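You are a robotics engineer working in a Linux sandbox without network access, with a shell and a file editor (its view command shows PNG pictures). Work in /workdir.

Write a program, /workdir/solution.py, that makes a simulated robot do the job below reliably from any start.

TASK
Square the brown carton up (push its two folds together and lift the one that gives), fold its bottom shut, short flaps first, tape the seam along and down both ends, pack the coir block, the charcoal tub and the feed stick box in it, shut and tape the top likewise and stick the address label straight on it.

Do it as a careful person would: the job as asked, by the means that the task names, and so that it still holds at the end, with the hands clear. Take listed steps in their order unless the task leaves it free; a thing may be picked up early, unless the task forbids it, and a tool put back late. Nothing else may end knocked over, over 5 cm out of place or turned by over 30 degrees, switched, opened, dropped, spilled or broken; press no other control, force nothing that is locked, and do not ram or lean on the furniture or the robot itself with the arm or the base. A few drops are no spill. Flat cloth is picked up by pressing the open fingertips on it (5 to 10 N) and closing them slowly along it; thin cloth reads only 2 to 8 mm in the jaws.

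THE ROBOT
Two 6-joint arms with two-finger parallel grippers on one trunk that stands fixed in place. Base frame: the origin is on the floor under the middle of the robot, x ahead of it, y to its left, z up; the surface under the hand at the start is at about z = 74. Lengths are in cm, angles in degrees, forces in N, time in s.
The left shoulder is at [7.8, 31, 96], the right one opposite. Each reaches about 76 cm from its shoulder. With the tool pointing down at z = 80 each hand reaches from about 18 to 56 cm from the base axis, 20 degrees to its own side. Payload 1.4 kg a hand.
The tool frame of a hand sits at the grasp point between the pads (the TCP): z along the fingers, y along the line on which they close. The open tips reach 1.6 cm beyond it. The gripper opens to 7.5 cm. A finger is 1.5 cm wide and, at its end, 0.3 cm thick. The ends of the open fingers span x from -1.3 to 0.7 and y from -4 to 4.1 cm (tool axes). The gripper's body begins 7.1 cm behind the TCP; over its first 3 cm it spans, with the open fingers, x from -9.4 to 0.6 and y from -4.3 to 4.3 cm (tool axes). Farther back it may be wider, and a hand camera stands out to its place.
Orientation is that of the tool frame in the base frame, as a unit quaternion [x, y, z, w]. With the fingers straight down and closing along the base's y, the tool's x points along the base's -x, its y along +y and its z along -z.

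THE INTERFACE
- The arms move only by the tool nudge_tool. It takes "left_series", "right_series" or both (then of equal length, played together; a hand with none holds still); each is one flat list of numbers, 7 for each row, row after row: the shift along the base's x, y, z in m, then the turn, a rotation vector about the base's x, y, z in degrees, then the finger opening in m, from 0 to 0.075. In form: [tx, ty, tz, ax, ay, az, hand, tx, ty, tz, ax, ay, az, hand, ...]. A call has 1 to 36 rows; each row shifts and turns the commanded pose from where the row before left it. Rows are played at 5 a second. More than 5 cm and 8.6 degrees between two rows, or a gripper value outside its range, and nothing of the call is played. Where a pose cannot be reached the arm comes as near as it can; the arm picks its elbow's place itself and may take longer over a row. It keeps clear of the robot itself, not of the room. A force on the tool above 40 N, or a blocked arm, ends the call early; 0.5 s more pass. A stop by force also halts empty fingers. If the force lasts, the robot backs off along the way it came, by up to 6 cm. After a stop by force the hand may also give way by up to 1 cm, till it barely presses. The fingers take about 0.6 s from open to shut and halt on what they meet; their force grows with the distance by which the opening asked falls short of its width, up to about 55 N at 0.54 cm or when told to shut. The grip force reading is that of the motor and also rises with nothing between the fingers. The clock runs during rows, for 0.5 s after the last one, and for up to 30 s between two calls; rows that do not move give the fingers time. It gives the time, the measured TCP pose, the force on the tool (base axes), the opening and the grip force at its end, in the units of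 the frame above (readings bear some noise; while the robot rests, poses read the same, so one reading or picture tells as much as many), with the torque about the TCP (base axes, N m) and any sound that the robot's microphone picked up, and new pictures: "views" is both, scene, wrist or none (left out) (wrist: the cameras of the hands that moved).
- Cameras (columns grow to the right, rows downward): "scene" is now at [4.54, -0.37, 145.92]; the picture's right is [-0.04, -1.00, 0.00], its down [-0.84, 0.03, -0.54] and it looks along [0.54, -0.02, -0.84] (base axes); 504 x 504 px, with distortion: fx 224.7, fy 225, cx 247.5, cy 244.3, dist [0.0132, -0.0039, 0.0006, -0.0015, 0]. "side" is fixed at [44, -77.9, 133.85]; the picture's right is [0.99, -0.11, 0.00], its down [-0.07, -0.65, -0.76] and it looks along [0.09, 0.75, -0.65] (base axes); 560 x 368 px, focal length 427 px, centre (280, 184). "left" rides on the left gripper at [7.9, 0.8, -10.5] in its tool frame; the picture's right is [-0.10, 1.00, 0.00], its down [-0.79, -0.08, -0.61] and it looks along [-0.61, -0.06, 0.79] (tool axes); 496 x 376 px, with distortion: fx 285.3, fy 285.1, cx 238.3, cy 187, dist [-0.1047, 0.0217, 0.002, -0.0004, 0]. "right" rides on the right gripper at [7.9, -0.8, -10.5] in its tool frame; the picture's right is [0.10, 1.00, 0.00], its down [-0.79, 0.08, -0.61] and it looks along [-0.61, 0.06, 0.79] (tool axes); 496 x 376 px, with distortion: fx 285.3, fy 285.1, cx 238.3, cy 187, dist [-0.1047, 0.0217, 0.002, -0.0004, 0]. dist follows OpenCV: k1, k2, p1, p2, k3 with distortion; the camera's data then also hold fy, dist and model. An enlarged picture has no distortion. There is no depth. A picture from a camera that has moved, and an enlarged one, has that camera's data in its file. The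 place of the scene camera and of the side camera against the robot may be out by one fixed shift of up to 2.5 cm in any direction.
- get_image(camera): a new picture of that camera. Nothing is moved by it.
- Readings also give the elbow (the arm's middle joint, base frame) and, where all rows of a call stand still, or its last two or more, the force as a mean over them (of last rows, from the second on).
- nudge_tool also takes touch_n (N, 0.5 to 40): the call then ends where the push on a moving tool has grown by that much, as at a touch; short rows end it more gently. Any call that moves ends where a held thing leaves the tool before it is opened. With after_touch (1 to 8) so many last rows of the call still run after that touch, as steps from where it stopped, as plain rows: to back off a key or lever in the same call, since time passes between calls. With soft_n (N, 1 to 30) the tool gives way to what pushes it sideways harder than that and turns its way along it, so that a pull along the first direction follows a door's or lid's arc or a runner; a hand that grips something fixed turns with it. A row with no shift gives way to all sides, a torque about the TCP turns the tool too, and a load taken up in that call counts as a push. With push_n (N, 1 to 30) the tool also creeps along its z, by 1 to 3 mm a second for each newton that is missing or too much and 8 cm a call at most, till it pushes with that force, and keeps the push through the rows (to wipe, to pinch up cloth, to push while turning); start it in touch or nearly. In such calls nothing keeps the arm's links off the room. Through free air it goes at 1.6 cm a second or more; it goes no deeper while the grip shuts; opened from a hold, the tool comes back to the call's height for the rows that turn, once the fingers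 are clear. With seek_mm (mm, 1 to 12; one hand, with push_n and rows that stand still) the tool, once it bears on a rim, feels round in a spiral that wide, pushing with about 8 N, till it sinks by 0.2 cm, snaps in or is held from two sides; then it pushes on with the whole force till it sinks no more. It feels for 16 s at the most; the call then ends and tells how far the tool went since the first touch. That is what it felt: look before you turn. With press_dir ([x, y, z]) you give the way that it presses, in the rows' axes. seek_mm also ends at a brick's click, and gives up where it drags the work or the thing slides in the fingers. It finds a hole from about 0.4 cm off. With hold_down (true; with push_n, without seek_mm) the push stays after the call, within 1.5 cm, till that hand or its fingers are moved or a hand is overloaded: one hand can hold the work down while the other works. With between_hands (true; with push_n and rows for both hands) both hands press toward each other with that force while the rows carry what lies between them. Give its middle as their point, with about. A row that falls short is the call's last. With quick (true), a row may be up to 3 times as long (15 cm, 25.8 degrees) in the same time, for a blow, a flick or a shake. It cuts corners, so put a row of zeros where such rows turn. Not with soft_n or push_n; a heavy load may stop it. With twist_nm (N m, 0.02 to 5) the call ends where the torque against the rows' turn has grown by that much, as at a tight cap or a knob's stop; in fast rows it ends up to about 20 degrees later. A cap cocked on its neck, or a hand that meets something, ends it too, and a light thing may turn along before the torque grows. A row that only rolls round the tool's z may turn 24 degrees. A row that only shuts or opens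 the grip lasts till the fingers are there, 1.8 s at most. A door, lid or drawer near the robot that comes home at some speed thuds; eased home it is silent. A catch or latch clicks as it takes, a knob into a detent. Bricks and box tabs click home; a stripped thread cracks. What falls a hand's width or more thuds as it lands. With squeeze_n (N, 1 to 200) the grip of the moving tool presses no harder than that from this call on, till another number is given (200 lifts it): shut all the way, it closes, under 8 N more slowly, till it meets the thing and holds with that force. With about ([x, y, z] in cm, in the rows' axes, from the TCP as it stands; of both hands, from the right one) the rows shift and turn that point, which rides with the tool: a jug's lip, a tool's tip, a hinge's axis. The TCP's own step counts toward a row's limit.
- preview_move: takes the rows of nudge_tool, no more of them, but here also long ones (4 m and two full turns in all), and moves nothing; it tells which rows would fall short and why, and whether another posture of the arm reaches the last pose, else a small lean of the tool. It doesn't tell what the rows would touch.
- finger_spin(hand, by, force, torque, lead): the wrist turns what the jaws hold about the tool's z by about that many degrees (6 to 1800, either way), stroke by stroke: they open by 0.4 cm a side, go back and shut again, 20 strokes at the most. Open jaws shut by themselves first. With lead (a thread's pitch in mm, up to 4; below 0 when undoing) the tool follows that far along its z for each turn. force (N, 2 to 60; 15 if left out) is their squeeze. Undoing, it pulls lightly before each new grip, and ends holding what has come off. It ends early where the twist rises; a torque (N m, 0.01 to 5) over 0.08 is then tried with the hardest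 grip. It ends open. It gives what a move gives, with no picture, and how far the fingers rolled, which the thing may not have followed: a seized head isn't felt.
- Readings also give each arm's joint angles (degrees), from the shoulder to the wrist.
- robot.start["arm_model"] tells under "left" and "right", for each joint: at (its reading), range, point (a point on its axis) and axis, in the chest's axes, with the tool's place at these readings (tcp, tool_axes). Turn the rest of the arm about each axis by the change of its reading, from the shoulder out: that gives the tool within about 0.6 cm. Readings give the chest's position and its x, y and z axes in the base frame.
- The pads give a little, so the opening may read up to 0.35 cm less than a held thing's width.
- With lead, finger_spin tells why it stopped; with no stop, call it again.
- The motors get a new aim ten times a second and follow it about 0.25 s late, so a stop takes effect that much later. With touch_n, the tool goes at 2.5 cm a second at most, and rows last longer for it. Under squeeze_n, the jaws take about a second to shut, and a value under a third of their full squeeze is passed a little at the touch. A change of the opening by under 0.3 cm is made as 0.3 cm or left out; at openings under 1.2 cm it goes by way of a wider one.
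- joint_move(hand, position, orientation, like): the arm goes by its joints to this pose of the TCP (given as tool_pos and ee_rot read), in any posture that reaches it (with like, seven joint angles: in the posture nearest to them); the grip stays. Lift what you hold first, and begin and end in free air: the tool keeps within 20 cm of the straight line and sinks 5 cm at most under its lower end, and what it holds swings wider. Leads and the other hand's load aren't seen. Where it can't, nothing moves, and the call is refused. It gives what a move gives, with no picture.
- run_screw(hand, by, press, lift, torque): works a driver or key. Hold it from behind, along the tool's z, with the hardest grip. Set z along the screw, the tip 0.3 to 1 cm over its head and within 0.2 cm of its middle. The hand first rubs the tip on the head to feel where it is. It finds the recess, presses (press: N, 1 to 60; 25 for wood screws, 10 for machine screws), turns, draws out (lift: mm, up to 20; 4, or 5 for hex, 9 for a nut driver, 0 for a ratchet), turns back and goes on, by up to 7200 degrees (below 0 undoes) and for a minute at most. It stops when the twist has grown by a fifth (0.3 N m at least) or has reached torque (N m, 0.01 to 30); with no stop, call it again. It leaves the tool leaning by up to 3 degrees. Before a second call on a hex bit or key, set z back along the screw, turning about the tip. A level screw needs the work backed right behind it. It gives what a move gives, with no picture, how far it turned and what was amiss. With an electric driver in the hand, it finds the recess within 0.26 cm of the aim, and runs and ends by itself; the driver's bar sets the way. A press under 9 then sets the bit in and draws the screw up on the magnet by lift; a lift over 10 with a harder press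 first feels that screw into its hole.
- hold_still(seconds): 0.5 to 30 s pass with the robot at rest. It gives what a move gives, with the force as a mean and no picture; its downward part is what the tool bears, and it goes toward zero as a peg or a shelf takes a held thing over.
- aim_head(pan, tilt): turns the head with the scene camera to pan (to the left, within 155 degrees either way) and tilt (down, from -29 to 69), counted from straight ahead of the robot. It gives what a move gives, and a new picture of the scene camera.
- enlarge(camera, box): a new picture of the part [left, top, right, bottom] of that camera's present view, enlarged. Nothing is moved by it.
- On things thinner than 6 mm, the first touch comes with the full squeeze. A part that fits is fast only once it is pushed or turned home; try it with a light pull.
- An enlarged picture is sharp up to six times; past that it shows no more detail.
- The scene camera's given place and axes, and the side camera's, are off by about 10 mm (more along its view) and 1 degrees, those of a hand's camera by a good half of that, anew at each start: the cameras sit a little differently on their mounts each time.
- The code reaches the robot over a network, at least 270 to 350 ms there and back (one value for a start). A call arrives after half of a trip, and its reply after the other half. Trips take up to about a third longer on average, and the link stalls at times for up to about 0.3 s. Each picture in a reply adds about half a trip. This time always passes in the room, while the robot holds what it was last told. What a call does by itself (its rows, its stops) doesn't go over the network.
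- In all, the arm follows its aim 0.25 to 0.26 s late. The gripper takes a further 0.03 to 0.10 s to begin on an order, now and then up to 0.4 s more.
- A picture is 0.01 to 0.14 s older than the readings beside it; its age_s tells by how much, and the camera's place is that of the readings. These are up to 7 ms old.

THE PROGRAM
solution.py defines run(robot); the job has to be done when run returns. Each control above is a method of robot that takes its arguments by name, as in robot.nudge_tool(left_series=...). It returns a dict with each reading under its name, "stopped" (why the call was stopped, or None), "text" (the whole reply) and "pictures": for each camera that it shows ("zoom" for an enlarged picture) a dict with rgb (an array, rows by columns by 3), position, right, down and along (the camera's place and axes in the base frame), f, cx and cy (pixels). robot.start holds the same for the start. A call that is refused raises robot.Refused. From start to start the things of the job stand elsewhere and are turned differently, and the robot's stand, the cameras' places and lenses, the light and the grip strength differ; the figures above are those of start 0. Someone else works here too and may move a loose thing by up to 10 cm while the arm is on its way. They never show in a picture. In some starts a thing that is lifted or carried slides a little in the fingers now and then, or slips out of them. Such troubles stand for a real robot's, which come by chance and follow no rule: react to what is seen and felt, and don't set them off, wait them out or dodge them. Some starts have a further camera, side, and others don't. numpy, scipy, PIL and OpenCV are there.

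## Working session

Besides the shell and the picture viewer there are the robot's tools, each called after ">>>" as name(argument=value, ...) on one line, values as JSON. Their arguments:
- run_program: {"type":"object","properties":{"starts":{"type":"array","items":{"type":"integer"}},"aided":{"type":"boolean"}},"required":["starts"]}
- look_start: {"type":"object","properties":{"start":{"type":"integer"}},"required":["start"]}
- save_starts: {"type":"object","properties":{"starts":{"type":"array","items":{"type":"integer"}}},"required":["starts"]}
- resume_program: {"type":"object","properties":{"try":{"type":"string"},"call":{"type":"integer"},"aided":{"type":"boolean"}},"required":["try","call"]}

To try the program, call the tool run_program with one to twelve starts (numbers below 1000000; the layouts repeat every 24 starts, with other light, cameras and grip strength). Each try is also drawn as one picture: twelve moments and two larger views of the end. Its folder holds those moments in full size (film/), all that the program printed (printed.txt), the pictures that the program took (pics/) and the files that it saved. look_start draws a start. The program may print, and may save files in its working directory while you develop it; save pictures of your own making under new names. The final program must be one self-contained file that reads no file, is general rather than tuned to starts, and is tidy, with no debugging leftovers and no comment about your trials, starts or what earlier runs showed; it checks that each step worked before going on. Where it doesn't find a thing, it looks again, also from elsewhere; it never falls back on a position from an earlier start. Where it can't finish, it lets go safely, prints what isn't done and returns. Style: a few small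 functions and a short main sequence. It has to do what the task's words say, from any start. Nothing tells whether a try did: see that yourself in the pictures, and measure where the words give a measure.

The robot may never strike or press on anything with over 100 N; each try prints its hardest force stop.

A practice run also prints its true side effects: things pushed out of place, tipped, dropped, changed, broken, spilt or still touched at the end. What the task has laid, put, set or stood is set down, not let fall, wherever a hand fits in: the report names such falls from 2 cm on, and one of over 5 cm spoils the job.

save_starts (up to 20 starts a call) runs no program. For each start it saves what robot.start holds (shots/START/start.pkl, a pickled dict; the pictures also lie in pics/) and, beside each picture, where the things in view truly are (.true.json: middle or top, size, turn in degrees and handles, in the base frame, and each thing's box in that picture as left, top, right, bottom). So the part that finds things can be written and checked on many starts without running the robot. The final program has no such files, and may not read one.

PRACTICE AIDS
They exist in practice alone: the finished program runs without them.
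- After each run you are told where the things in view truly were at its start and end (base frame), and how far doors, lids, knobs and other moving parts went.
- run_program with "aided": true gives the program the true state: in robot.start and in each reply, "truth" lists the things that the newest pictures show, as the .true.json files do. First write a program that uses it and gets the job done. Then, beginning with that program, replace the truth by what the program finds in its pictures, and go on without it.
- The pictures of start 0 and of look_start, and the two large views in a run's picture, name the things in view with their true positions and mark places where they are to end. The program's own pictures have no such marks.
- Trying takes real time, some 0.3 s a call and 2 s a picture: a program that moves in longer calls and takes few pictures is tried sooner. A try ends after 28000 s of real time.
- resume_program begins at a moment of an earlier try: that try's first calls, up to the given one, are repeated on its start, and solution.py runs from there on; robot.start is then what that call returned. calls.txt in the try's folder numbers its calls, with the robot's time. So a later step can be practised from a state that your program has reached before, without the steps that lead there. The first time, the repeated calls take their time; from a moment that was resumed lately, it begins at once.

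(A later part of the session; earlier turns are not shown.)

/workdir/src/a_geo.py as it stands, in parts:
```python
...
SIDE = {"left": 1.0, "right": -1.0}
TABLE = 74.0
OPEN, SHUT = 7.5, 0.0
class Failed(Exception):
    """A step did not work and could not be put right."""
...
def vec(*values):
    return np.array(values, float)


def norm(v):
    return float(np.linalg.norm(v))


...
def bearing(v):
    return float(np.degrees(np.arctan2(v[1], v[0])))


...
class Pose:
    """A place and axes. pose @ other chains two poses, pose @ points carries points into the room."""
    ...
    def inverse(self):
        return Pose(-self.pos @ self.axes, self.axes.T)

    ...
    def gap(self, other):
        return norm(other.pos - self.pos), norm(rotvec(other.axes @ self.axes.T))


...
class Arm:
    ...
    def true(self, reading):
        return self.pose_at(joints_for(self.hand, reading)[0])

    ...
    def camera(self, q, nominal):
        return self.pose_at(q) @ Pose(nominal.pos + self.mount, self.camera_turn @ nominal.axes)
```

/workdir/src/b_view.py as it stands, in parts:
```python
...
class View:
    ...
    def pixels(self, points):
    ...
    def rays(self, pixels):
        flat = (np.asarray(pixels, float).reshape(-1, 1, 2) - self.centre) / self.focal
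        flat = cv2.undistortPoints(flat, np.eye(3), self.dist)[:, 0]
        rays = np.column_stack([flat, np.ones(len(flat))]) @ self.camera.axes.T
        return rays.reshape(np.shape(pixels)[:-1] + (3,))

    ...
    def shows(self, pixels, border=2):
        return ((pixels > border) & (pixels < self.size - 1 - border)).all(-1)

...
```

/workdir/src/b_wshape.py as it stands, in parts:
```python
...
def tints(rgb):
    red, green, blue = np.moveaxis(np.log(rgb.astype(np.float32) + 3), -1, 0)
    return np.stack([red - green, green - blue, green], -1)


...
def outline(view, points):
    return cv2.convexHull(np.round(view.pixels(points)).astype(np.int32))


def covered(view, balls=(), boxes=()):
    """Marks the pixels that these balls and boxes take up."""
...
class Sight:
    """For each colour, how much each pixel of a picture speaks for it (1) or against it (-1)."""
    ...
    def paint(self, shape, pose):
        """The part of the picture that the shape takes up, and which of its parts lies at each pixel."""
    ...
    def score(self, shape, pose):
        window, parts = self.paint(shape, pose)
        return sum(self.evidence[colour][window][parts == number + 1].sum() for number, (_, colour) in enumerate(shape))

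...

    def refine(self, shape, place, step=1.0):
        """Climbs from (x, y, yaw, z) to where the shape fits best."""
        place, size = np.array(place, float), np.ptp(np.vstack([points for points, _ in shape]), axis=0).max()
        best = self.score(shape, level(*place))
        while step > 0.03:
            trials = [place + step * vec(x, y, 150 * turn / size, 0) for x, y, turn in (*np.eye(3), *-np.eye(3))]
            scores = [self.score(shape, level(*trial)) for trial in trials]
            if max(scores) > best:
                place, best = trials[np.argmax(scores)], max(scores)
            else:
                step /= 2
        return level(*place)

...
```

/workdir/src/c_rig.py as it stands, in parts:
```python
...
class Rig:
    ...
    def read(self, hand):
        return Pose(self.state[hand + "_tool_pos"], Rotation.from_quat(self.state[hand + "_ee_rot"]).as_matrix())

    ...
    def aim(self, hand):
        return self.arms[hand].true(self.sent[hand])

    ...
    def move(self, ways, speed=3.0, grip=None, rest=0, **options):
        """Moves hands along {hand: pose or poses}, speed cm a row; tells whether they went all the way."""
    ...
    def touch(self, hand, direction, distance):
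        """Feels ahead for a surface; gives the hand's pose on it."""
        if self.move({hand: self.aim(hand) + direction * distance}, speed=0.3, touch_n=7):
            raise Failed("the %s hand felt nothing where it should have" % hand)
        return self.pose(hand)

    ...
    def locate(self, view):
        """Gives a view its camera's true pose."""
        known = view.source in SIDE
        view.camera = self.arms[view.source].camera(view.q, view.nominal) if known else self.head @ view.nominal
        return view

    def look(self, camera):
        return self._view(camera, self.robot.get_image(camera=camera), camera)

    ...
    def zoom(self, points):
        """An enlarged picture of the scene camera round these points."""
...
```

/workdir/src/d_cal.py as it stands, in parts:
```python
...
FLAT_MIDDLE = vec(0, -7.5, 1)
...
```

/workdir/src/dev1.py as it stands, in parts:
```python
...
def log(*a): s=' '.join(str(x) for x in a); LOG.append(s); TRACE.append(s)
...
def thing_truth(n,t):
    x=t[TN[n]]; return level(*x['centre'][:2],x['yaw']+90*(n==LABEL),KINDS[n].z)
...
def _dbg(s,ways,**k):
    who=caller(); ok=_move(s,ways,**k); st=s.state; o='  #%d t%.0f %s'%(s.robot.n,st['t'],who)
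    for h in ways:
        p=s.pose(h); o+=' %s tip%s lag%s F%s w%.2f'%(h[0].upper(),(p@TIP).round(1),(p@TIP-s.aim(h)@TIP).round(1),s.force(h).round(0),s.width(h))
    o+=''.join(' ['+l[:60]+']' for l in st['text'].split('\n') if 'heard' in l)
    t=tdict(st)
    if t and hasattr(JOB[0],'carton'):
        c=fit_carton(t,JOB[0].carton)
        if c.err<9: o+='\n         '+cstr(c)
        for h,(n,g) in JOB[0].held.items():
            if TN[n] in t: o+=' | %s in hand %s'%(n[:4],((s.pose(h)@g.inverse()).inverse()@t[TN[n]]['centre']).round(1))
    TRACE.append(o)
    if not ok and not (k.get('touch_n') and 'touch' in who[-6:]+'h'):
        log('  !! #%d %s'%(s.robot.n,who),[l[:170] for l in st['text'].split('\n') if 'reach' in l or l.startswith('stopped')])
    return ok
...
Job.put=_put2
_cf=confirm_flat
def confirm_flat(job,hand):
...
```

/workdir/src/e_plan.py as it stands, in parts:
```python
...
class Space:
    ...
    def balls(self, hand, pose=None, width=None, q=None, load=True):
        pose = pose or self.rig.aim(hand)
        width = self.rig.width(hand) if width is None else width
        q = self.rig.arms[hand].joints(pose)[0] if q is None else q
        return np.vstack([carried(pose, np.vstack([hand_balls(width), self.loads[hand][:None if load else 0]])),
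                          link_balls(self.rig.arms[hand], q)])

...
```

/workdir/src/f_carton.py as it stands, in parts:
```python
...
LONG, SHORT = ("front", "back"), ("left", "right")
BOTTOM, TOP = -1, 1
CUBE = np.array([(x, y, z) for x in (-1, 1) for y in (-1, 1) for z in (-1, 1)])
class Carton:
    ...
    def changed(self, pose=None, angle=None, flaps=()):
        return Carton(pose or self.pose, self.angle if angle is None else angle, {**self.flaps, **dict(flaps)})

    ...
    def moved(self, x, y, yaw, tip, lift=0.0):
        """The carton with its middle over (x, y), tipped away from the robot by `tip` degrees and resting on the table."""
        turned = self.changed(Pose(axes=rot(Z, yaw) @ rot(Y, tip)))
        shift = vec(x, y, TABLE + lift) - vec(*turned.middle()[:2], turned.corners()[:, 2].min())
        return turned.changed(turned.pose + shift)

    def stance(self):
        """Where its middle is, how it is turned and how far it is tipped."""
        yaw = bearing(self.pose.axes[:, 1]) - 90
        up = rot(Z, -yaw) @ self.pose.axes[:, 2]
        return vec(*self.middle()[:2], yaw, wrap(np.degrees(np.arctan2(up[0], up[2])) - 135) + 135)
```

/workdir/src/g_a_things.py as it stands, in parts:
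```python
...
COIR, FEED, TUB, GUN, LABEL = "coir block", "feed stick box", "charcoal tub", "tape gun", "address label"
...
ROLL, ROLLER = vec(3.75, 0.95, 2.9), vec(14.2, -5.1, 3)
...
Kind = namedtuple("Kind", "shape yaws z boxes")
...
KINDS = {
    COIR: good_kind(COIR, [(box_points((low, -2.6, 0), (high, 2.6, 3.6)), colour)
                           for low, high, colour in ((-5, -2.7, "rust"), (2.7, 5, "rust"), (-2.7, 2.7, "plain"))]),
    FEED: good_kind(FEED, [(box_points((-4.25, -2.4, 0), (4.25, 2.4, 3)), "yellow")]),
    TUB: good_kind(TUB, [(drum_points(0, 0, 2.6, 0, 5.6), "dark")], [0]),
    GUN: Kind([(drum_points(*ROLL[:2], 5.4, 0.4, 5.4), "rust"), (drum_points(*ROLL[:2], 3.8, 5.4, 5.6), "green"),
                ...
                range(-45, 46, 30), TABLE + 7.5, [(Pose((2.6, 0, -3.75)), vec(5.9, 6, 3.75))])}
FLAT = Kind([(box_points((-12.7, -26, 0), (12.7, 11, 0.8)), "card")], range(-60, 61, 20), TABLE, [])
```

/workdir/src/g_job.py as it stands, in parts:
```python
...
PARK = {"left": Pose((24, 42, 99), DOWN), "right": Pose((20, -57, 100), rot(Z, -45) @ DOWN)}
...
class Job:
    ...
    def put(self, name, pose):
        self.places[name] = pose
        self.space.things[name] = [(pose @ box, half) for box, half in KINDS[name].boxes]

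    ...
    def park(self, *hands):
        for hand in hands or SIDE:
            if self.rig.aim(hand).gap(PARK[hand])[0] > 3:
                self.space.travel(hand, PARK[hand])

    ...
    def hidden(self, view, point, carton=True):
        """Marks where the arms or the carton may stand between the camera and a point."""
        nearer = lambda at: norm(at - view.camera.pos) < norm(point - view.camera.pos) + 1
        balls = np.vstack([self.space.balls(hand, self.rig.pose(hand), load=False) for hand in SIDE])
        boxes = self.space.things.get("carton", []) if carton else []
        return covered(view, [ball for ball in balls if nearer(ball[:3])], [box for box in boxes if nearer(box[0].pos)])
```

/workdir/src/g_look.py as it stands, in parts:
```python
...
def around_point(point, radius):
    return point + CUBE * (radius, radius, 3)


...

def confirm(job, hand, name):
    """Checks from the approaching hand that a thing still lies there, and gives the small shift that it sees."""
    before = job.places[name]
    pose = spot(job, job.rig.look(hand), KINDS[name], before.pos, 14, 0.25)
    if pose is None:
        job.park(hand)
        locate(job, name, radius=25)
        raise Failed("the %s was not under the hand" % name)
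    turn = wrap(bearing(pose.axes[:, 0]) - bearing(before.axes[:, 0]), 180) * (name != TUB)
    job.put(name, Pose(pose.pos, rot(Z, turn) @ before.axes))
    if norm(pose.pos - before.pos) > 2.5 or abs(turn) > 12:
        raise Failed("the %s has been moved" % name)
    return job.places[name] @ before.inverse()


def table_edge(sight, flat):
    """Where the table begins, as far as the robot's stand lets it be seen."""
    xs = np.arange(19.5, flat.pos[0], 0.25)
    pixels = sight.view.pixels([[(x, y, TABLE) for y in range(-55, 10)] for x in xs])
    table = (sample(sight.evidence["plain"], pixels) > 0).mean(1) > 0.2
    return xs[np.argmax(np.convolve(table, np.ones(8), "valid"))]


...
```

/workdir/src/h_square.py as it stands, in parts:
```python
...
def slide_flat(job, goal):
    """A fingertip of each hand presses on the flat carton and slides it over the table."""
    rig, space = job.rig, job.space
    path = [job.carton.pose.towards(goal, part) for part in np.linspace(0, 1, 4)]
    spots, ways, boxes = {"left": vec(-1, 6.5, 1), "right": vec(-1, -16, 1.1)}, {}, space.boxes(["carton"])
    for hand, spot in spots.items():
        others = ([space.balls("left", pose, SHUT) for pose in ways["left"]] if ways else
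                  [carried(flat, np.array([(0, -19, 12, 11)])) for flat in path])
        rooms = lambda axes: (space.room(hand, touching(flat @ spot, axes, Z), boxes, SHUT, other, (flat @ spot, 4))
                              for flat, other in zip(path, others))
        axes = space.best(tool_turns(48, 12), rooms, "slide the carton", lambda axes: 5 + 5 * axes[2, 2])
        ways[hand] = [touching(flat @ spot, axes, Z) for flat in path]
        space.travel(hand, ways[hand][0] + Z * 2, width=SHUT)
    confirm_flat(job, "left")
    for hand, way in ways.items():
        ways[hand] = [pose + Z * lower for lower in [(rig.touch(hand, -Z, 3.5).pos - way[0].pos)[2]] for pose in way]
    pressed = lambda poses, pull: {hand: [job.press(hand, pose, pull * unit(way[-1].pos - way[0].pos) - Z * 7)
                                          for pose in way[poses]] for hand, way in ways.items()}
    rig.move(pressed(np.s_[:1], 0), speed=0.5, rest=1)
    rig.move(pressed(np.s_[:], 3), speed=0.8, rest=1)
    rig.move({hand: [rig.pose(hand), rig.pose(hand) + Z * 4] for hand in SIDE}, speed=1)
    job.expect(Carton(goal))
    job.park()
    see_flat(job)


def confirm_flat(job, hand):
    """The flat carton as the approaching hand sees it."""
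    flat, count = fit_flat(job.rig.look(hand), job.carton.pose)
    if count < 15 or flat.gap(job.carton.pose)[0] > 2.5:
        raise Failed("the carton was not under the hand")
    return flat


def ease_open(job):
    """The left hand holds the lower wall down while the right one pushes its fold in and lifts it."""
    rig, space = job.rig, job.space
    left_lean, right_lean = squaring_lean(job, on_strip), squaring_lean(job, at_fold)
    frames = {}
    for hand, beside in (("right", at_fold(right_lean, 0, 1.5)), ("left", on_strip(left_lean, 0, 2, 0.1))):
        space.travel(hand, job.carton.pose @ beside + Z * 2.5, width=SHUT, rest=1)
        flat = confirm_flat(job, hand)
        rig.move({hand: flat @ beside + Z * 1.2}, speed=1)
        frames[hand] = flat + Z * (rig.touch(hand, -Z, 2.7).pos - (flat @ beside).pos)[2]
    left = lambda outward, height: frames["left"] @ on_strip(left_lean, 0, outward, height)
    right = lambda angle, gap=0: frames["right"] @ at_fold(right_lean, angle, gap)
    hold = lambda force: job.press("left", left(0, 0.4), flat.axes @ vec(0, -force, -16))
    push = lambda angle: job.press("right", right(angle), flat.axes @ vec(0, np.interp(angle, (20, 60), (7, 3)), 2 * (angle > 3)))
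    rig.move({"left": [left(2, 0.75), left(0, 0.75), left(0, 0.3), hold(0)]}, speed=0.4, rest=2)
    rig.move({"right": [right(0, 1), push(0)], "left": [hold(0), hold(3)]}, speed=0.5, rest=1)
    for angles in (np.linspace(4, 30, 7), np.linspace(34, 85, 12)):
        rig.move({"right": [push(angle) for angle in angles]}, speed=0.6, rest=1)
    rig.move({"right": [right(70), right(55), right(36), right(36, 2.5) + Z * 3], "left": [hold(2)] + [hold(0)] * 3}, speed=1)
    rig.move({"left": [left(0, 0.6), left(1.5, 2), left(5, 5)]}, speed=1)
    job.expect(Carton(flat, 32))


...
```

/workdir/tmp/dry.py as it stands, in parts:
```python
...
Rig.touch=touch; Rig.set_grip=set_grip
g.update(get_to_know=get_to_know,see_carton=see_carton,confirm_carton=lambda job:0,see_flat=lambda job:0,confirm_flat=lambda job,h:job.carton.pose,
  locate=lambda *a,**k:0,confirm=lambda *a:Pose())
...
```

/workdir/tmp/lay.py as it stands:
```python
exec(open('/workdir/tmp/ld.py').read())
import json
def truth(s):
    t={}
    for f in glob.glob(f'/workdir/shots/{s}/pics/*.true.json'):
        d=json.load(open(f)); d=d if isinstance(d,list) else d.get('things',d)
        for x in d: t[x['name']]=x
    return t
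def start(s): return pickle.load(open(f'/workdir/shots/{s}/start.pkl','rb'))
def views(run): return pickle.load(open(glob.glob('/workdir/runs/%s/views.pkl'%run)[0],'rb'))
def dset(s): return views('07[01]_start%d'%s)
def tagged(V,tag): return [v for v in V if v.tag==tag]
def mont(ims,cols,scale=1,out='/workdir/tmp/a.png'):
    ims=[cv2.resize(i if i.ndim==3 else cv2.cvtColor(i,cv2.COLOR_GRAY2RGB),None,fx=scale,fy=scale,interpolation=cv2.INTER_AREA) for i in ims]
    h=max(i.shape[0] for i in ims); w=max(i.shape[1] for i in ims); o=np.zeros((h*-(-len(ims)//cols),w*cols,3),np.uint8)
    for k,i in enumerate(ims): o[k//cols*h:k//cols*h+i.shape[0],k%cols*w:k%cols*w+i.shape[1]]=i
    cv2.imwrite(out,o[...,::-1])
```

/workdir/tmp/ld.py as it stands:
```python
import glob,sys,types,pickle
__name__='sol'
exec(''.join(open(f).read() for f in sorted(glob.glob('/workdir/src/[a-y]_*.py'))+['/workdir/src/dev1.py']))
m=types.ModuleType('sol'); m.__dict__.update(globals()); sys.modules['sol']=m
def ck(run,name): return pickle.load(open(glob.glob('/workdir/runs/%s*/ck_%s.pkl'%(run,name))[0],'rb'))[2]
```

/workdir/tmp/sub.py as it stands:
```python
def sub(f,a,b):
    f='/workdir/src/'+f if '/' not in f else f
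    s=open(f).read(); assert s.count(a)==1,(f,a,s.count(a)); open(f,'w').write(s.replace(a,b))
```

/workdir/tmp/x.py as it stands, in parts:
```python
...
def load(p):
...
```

View /workdir/tmp/a.png

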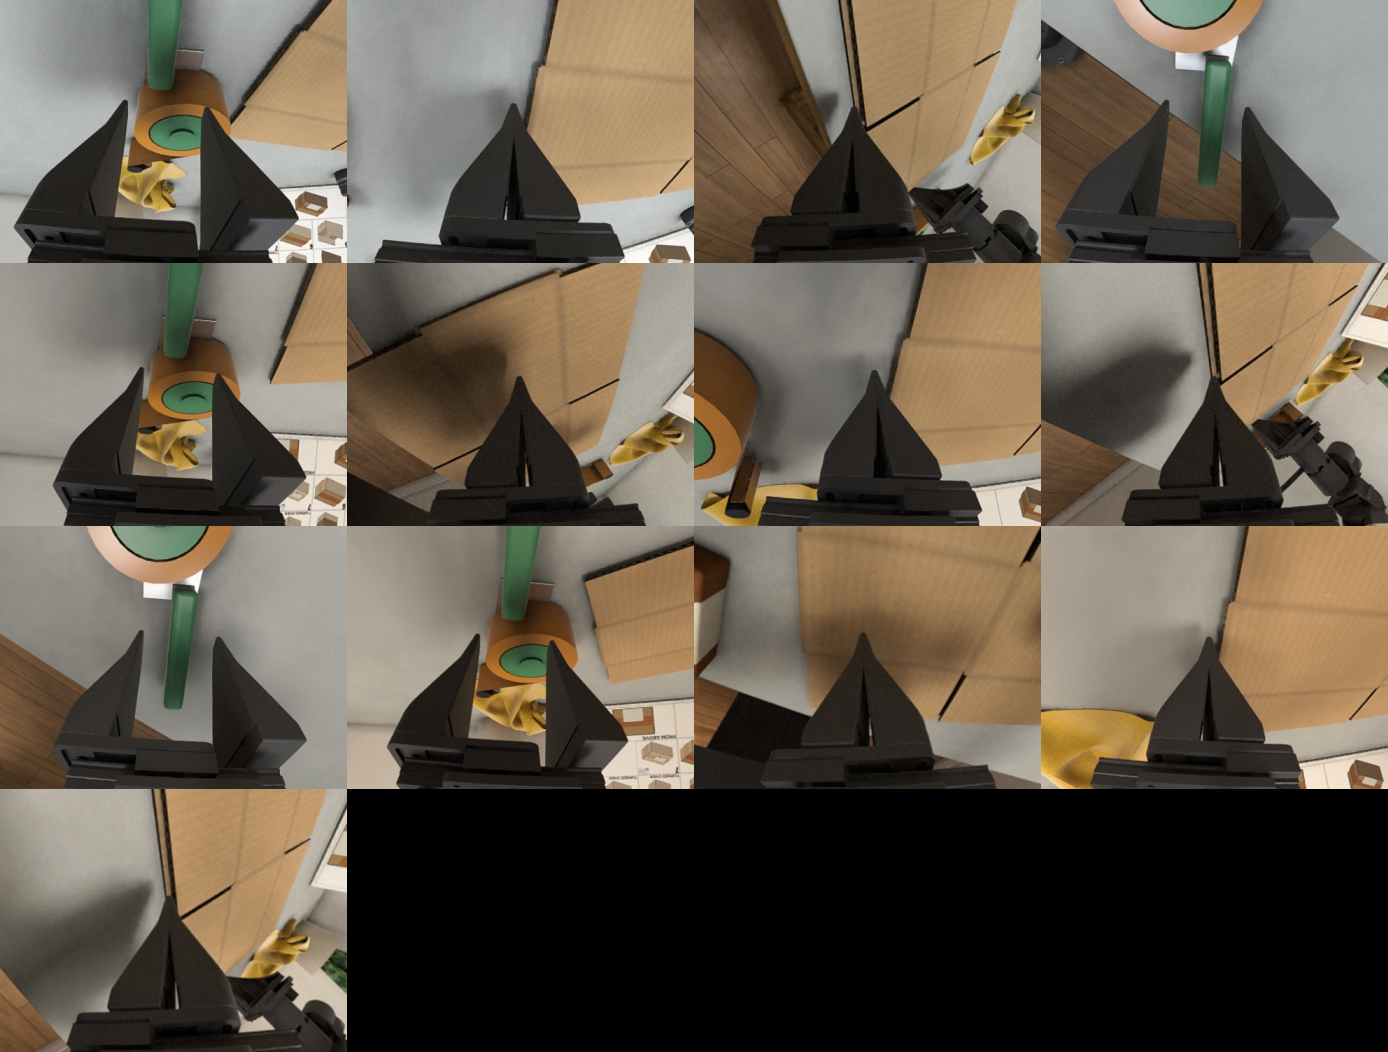

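```bash
cd /workdir; python - <<'E'
exec(open('tmp/sub.py').read())
sub('c_rig.py','''        """Feels ahead for a surface; gives the hand's pose on it."""
        if self.move({hand: self.aim(hand) + direction * distance}, speed=0.3, touch_n=7):
            raise Failed("the %s hand felt nothing where it should have" % hand)
        return self.pose(hand)''','''        """Feels ahead until it is stopped twice at the same place; gives the hand's pose there."""
        goal, felt = self.aim(hand) + direction * distance, None
        while not self.move({hand: goal}, speed=0.3, touch_n=9):
            if felt and (self.pose(hand).pos - felt.pos) @ direction < 0.2:
                return self.pose(hand)
            felt = self.pose(hand)
        raise Failed("the %s hand felt nothing where it should have" % hand)''')
sub('b_wshape.py','''    def refine(self, shape, place, step=1.0):''','''    def filled(self, shape, pose):
        """Near 1 if as much as can be seen of the shape has its colours."""
        window, parts = self.paint(shape, pose)
        return (self.score(shape, pose) + 300) / (np.count_nonzero(parts * self.seen[window]) + 300)

    def refine(self, shape, place, step=1.0):''')
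s=open('src/g_look.py').read()
a=s.index('def confirm('); b=s.index('def table_edge')
s=s[:a]+'''def look_again(job, view, kind, before):
    """The pose in which a new picture shows a thing, or None if it has been moved."""
    sight = Sight(view, job.hidden(view, before.pos, kind is not FLAT))
    pose = sight.refine(kind.shape, (*before.pos[:2], bearing(before.axes[:, 0]), kind.z), 0.5)
    pose = Pose(pose.pos, before.axes) if len(kind.yaws) == 1 else pose
    off, turn = pose.gap(before)
    return pose if off < 2 and turn < 12 and sight.filled(kind.shape, pose) > 0.45 else None


def confirm(job, hand, name):
    """Checks from the approaching hand that a thing still lies there, and gives the small shift that it sees."""
    before = job.places[name]
    pose = look_again(job, job.rig.look(hand), KINDS[name], before)
    if pose is None:
        job.park(hand)
        locate(job, name, radius=25)
        raise Failed("the %s was not under the hand" % name)
    job.put(name, pose)
    return pose @ before.inverse()


'''+s[b:]
open('src/g_look.py','w').write(s)
s=open('src/h_square.py').read()
a=s.index('def confirm_flat'); b=s.index('def ease_open')
s=s[:a]+'''def confirm_flat(job):
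    flat = job.carton.pose
    seen = look_again(job, job.rig.zoom(around_point(flat @ FLAT_MIDDLE, 24)), FLAT, flat)
    if seen is None or seen.gap(flat)[0] > 1.2:
        raise Failed("the carton was not under the hands")


'''+s[b:]
s=s.replace('confirm_flat(job, "left")','confirm_flat(job)')
s=s.replace('''    frames = {}
''','''    flat, frames = job.carton.pose, {}
''').replace('''job.carton.pose @ beside + Z * 2.5, width=SHUT, rest=1)
        flat = confirm_flat(job, hand)
''','''flat @ beside + Z * 2.5, width=SHUT)
        confirm_flat(job)
''')
open('src/h_square.py','w').write(s)
s=open('src/dev1.py').read(); s=s[:s.index('_cf=confirm_flat')]
s+='''_la=look_again
def look_again(job,view,kind,before):
    p=_la(job,view,kind,before)
    if p is None or kind is FLAT: log('    again',before,p)
    return p
'''
s=s.replace("if not ok and not (k.get('touch_n') and 'touch' in who[-6:]+'h'):","if not ok and 'touc' not in who:")
open('src/dev1.py','w').write(s)
sub('/workdir/tmp/dry.py','confirm_flat=lambda job,h:job.carton.pose','confirm_flat=lambda job:0')
E
cat > tmp/t.py <<'E'
exec(open('/workdir/tmp/lay.py').read())
ims=[]
for r in ('072_start0','072_start13','072_start5','072_start4'):
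    for v in views(r):
        if v.source!='scene' and 'confirm:' in v.tag:
            s=Sight(v,covered(v,v.balls[:0])|(v.rgb.max(2)<60)); b=v.places[GUN]; p=s.refine(KINDS[GUN].shape,(*b.pos[:2],bearing(b.axes[:,0]),74),.5); print(r,v.tag,b,p,thing_truth(GUN,v.truth),s.filled(KINDS[GUN].shape,p))
V=[v for v in views('072_start0') if hasattr(v,'true')]
print(len(V),V[0].rgb.shape)
mont([v.rgb for v in V[::2]],4,.8)
E
python tmp/t.py
```

```text
072_start0 1 confirm:1045 look. P(46.7,-48.6,74.0;3) P(47.4,-48.8,74.0;6) P(46.9,-49.0,74.0;5) 0.832111336155439
072_start0 6 confirm:1045 look. P(38.0,-63.1,74.0;33) P(40.1,-62.6,74.0;34) P(38.4,-63.4,74.0;35) -0.13462166846033258
072_start13 1 confirm:1045 look. P(40.0,-52.8,74.0;-4) P(41.1,-53.0,74.0;-2) P(40.4,-52.8,74.0;-2) 0.7898878141731602
072_start13 6 confirm:1045 look. P(38.3,-63.2,74.0;34) P(39.9,-63.2,74.0;33) P(38.7,-63.0,74.0;35) 0.05591893828681304
072_start5 1 confirm:1045 look. P(40.6,-41.5,74.0;-9) P(41.1,-41.7,74.0;-8) P(40.5,-41.7,74.0;-9) 0.8601625947077083
072_start4 1 confirm:1045 look. P(44.8,-53.1,74.0;-15) P(45.3,-53.1,74.0;-14) P(44.7,-53.1,74.0;-15) 0.7880860012496813
21 (504, 504, 3)
```

View /workdir/tmp/a.png

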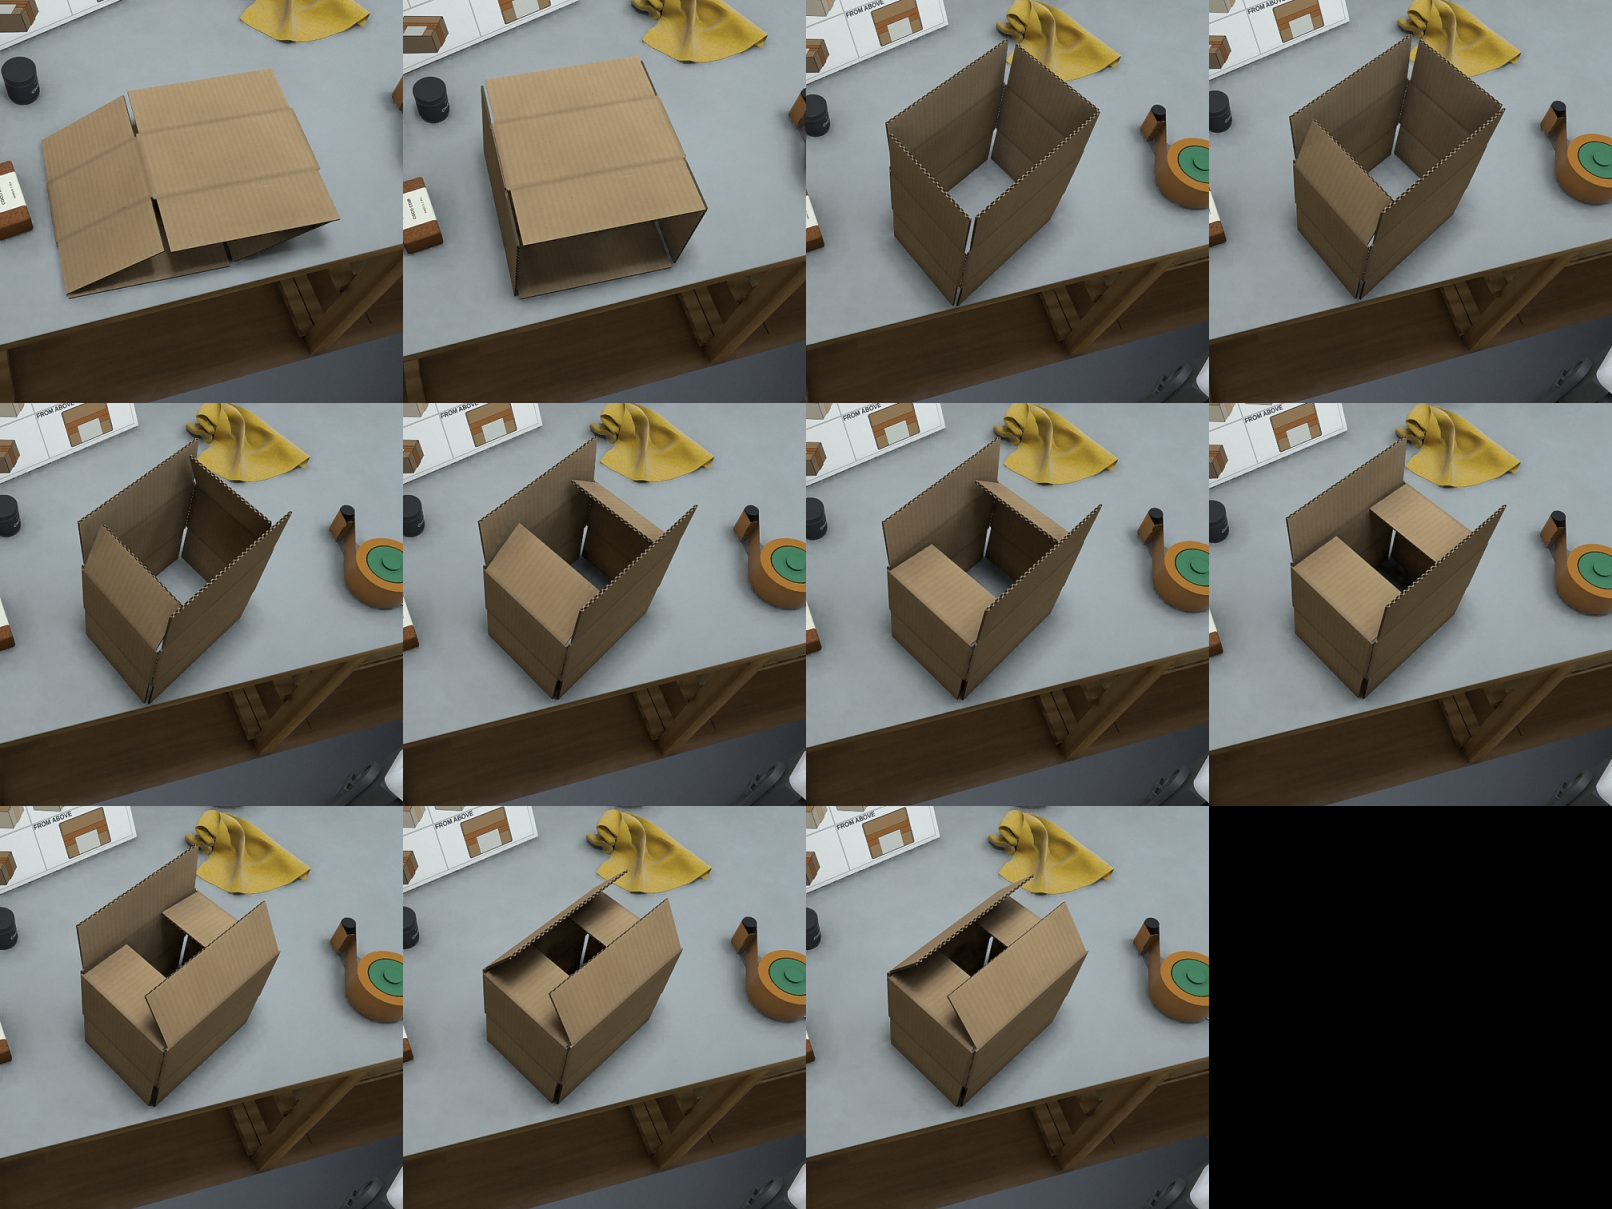

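```bash
cd /workdir; cat > tmp/t.py <<'E'
exec(open('/workdir/tmp/lay.py').read())
ims=[]
for r in ('072_start0','072_start13'):
    for v in views(r):
        if v.source!='scene' and 'confirm:' in v.tag:
            T=thing_truth(GUN,v.truth); t=tints(v.rgb)-v.grey
            for p in (ROLL+(-4.6,0,2.6),ROLL+(-2.5,0,2.6),(-5,-1.7,4.6),(-10,-1.7,4.6)):
                px=v.pixels(T@vec(*p)).astype(int); 
                if v.shows(px): print(r,v.tag[:2],p,v.rgb[px[1],px[0]],t[px[1],px[0]])
            im=v.rgb.copy()
            for pts,_ in KINDS[GUN].shape: cv2.polylines(im,[outline(v,T@pts)],True,(255,0,0))
            ims.append(im)
mont(ims,4,.8)
E
python tmp/t.py
```

```text
072_start0 1  [-0.85  0.95  5.5 ] [137  91  47] [ 0.41  0.62 -0.6 ]
072_start0 1  [1.25 0.95 5.5 ] [ 62 101  73] [-0.45  0.3  -0.49]
072_start0 1  (-5, -1.7, 4.6) [46 72 51] [-0.41  0.32 -0.82]
072_start0 6  [-0.85  0.95  5.5 ] [198 154 120] [ 0.26  0.23 -0.08]
072_start0 6  [1.25 0.95 5.5 ] [136 167 149] [-0.18  0.1  -0.  ]
072_start0 6  (-5, -1.7, 4.6) [ 72 112  89] [-0.41  0.21 -0.39]
072_start0 6  (-10, -1.7, 4.6) [34 55 38] [-0.43  0.33 -1.08]
072_start13 1  [-0.85  0.95  5.5 ] [133  86  42] [ 0.41  0.63 -0.67]
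072_start13 1  [1.25 0.95 5.5 ] [60 95 66] [-0.46  0.3  -0.57]
072_start13 1  (-5, -1.7, 4.6) [42 63 44] [-0.4   0.29 -0.97]
072_start13 1  (-10, -1.7, 4.6) [ 63 103  72] [-0.49  0.3  -0.49]
072_start13 6  [-0.85  0.95  5.5 ] [195 149 112] [ 0.25  0.23 -0.13]
072_start13 6  [1.25 0.95 5.5 ] [126 154 130] [-0.21  0.11 -0.1 ]
072_start13 6  (-5, -1.7, 4.6) [ 89 122  95] [-0.32  0.19 -0.33]
072_start13 6  (-10, -1.7, 4.6) [42 61 46] [-0.37  0.22 -1.  ]
```

View /workdir/tmp/a.png

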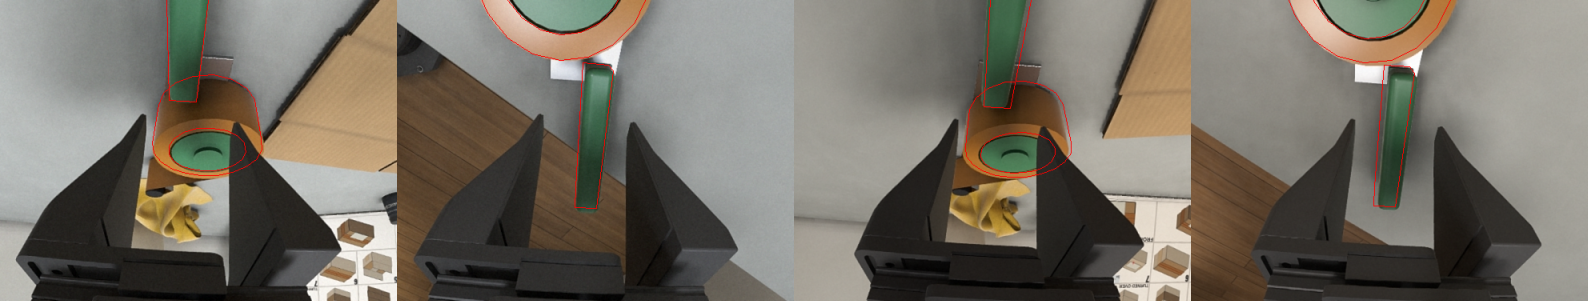

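```bash
cd /workdir; cat > src/g_see.py <<'E'


# ---------------------------------------------------------------- seeing the opened carton

class Likeness:
    """Rates a carton by how well its faces, drawn into a picture, meet the card's colour and the edges there."""

    def __init__(self, view, sight, table_from, shrink, blur):
        self.view, self.shrink = view, shrink
        small = lambda image: cv2.resize(image.astype(np.float32), None, fx=1 / shrink, fy=1 / shrink, interpolation=cv2.INTER_AREA)
        self.seen = small(sight.seen) > 0.99
        self.rays = view.rays((np.moveaxis(np.indices(self.seen.shape)[::-1], 0, -1) + 0.5) * shrink - 0.5).astype(np.float32)
        on_table = view.camera.pos[0] + self.rays[..., 0] * (TABLE - view.camera.pos[2]) / self.rays[..., 2] > table_from
        evidence = {name: small(image) for name, image in sight.evidence.items()}
        card = -np.max([evidence[name] for name in ("plain", "yellow", "green")], 0)
        self.card = np.where(on_table & (evidence["dark"] < 0), card, card.clip(None, 0))
        tint = cv2.GaussianBlur(small(tints(view.rgb) * (1.5, 1.5, 1)), (0, 0), blur) * blur
        steps = [np.linalg.norm(np.diff(tint, axis=axis, append=0), axis=2) for axis in (0, 1)]
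        self.edges = [(step / (np.hypot(*steps) + 0.04) - 0.25) * self.seen for step in steps]
        self.per_cm = view.focal[0] / shrink / 70

    def draw(self, carton):
        """The number of the panel that is seen at each pixel."""
        faces, depths = np.zeros(self.seen.shape, np.uint8), np.full(self.seen.shape, 1e3, np.float32)
        boxes = carton.boxes()
        corners = np.array([pose @ (CUBE * half) for pose, half in boxes])
        pixels = (self.view.pixels(corners) + 0.5) / self.shrink - 0.5
        reach = (corners - self.view.camera.pos) @ self.view.camera.axes[:, 2]
        for number, (pose, _) in enumerate(boxes):
            low = np.clip(pixels[number].min(0).astype(int), 0, np.array(faces.shape[::-1]) - 1)
            window = np.s_[low[1]:max(low[1], int(pixels[number, :, 1].max())) + 2, low[0]:max(low[0], int(pixels[number, :, 0].max())) + 2]
            hull = cv2.convexHull(((pixels[number] - low) * 16).astype(np.int32))
            inside = cv2.fillConvexPoly(np.zeros_like(faces[window]), hull, 1, shift=4) > 0
            normal = pose.axes[:, 2].astype(np.float32)
            depth = (float((pose.pos - self.view.camera.pos) @ normal) / (self.rays[window] @ normal + 1e-9)).clip(*map(float, np.sort(reach[number])[[0, -1]]))
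            inside &= depth < depths[window]
            faces[window][inside], depths[window][inside] = number + 1, depth[inside]
        return faces

    def borders(self, faces):
        return np.concatenate([self.edges[0][:-1][faces[1:] != faces[:-1]], self.edges[1][:, :-1][faces[:, 1:] != faces[:, :-1]]])

    def score(self, carton):
        faces = self.draw(carton)
        return self.card[faces > 0].sum() / self.per_cm ** 2 + 2 * self.borders(faces).sum() / self.per_cm

    def quality(self, carton):
        """Near 1 if card fills the carton's outline and ends there."""
        inside = (self.draw(carton) > 0).astype(np.uint8)
        band = np.ones((2 * int(self.per_cm) + 1,) * 2, np.uint8)
        share = lambda part, sign: (sign * self.card[(part > 0) & self.seen] > 0.3).sum() / (20 + (part * self.seen).sum())
        return 1 - share(inside - cv2.erode(inside, band), -1) - share(cv2.dilate(inside, band) - inside, 1)


def varied(carton, what, step):
    """The carton with one of its measures changed by about this many cm."""
    if what in carton.flaps:
        return carton.changed(flaps={what: np.clip(carton.flaps[what] + 8 * step, -25, 110)})
    if what == "angle":
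        return carton.changed(angle=np.clip(carton.angle + 5 * step, 2, 120)).moved(*carton.stance())
    return carton.moved(*carton.stance() + step * np.array({"x": (1, 0, 0, 0), "y": (0, 1, 0, 0), "yaw": (0, 0, 5, 0)}[what]))


def climb(rate, carton, measures, steps):
    best = rate(carton)
    for step in steps:
        for _ in range(8):
            before = best
            for what, sign in product(measures, (1, -1)):
                trial = varied(carton, what, sign * step)
                if (score := rate(trial)) > best:
                    carton, best = trial, score
            if best == before:
                break
    return carton


def fit_carton_to(coarse, fine, guess):
    """Fits the carton's place, the angle of its walls and the flaps at its upper end."""
    tip = 90 * round(guess.stance()[3] / 90)
    flaps = [(wall, {90: BOTTOM, 270: TOP}[tip]) for wall in LONG + SHORT] if tip % 180 else []
    measures = ["x", "y", "yaw"] + ["angle"] * (guess.flaps["front", BOTTOM] < 75)
    doubt = lambda carton: sum(abs(carton.flaps[flap] - guess.flaps[flap]) for flap in flaps) / 20
    rough, exact = (lambda carton, likeness=likeness: likeness.score(carton) - doubt(carton) for likeness in (coarse, fine))
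    carton = climb(rough, guess, measures, (2, 1, 0.5))
    for flap in flaps * 2:
        carton = max((carton.changed(flaps={flap: angle}) for angle in range(-12, 101, 4)), key=rough)
        carton = climb(rough, carton, measures, (0.4,))
    return climb(exact, carton, measures + flaps, (0.3, 0.15, 0.07))
E
cat > tmp/cfit.py <<'E'
exec(open('/workdir/tmp/lay.py').read())
def overlay(v,L,c):
    f=cv2.resize(L.draw(c),v.rgb.shape[1::-1],interpolation=cv2.INTER_NEAREST); im=v.rgb.copy(); im[:-1,:-1][(f[1:,:-1]!=f[:-1,:-1])|(f[:-1,1:]!=f[:-1,:-1])]=(255,0,0)
    im[cv2.resize(L.seen.astype(np.uint8),v.rgb.shape[1::-1])==0]//=3; return im
def diff(c,t):
    fl=[k for k in c.flaps if abs(c.flaps[k]-t.flaps[k])>3.5]
    return '%s ang %+.0f '%((c.stance()-t.stance()).round(1),c.angle-t.angle)+' '.join('%s%s %.0f/%.0f'%(k[0][0],'bt'[k[1]>0],c.flaps[k],t.flaps[k]) for k in fl)
if __name__=='sol' and len(sys.argv)>1:
  ims=[]
  for r in sys.argv[1:]:
    job=pickle.load(open(glob.glob('runs/%s/ck_0.pkl'%r)[0],'rb'))[2]
    for v in views(r):
        if hasattr(v,'true') and v.true.err<.4 and max(norm(v.hands[h].pos-PARK[h].pos) for h in SIDE)<6:
            t0=time.time(); s=Sight(v,covered(v,v.balls)); C,F=Likeness(v,s,job.edge,3,1.3),Likeness(v,s,job.edge,1.5,1.2)
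            c=fit_carton_to(C,F,v.prior); print(r[4:],v.tag[:2],diff(c,v.true),'| prior',(v.prior.stance()-v.true.stance())[:3].round(1),'q %.2f e %.2f t %.1f'%(F.quality(c),F.borders(F.draw(c)).mean(),time.time()-t0)); ims.append(overlay(v,F,c))
  mont(ims[:12],4,.8)
E
python - <<'E'
exec(open('/workdir/tmp/sub.py').read())
sub('g_look.py','''    pose = look_again(job, job.rig.look(hand), KINDS[name], before)''','''    pose = look_again(job, job.rig.look(hand), HANDLE if name == GUN else KINDS[name], before)''')
sub('g_a_things.py','''FLAT = Kind(''','''HANDLE = KINDS[GUN]._replace(shape=KINDS[GUN].shape[2:])
FLAT = Kind(''')
E
python tmp/cfit.py 072_start0 072_start13
```

```text
start0 2  [-0.2  0.2 -0.4 -0.3] ang +1  | prior [-0.4 -0.1 -0.4] q 0.95 e 0.31 t 0.3
start0 2  [-0.1  0.2  0.   0.3] ang -0  | prior [-0.3 -0.1 -0.4] q 0.98 e 0.35 t 0.3
start0 3  [-0.2  0.2  0.2 -0. ] ang -0  | prior [0.7 0.  1.3] q 0.91 e 0.23 t 0.9
start0 4  [-0.5  0.4  0.4  0.1] ang -1  | prior [-0.1  0.4  0.4] q 0.91 e 0.20 t 0.9
start0 4  [-0.3  0.2  0.2 -0. ] ang -0  | prior [-0.1 -0.1 -0.8] q 0.95 e 0.23 t 0.9
start0 4  [-0.5  0.1  0.6 -0.2] ang -0 lb 44/59 | prior [-0.5  0.1 -1.3] q 0.93 e 0.26 t 0.9
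start0 4  [-0.3  0.3  0.5  0.1] ang -1 lb 98/90 | prior [-0.4  0.3  0. ] q 0.96 e 0.25 t 0.8
start0 4  [-0.3  0.3  0.6 -0.2] ang -2 rb 82/90 | prior [-0.6  0.4  1.4] q 0.93 e 0.25 t 0.8
start0 5  [-0.4  0.4  0.1  0.2] ang -1 rb 81/84 | prior [0.2 0.2 0.5] q 0.92 e 0.27 t 0.9
start0 5  [-0.3  0.2 -0.2 -0.1] ang -0 bb 33/37 | prior [-0.1  0.2 -0.2] q 0.91 e 0.28 t 0.9
start0 5  [-0.4  0.1 -0.3 -0.1] ang +2 bb 35/53 lb 107/87 rb 82/87 | prior [ 0.4  0.2 -0.3] q 0.87 e 0.25 t 0.9
start13 2  [ 0.  -0.3 -0.1 -0.2] ang -1  | prior [-0.7 -0.6 -0.9] q 0.94 e 0.30 t 0.3
start13 2  [-0.1 -0.3 -0.5  0.1] ang +0  | prior [-0.2 -0.8 -1.3] q 0.89 e 0.33 t 0.3
start13 3  [-0.1 -0.1  0.1  0.1] ang -1  | prior [0.9 0.  1. ] q 0.91 e 0.21 t 0.9
start13 4  [-0.2 -0.2 -0.1 -0.1] ang +0  | prior [-0.2  0.1 -0.1] q 0.92 e 0.21 t 0.9
start13 4  [-0.1 -0.2 -0.1  0. ] ang -1 lb 21/25 | prior [ 0.1 -0.2 -1.7] q 0.94 e 0.24 t 0.9
start13 4  [-0.1 -0.2  0.7 -0. ] ang -0 lb 50/59 | prior [-0.1  0.1 -0. ] q 0.90 e 0.26 t 0.9
start13 4  [-0.4 -0.1  0.   0.1] ang -2 bb -8/-4 lb 96/90 | prior [-0.  -0.1  1.5] q 0.92 e 0.25 t 0.9
start13 4  [-0.1 -0.1 -0.1 -0.1] ang +0 lb 86/90 rb 40/96 | prior [-0.1  0.5 -0.8] q 0.87 e 0.23 t 0.9
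start13 5  [-0.3 -0.  -0.4 -0.3] ang -0 rb 80/84 | prior [ 0.2 -0.   0.7] q 0.92 e 0.26 t 1.0
start13 5  [-0.3 -0.2 -0.   0.1] ang -1 lb 83/90 rb 82/86 | prior [-0.   0.1 -0.5] q 0.91 e 0.27 t 0.9
start13 5  [-0.2 -0.1 -0.3  0.2] ang -1 bb 37/53 lb 109/90 rb 40/86 | prior [ 0.1 -0.   0.1] q 0.86 e 0.25 t 1.0
```

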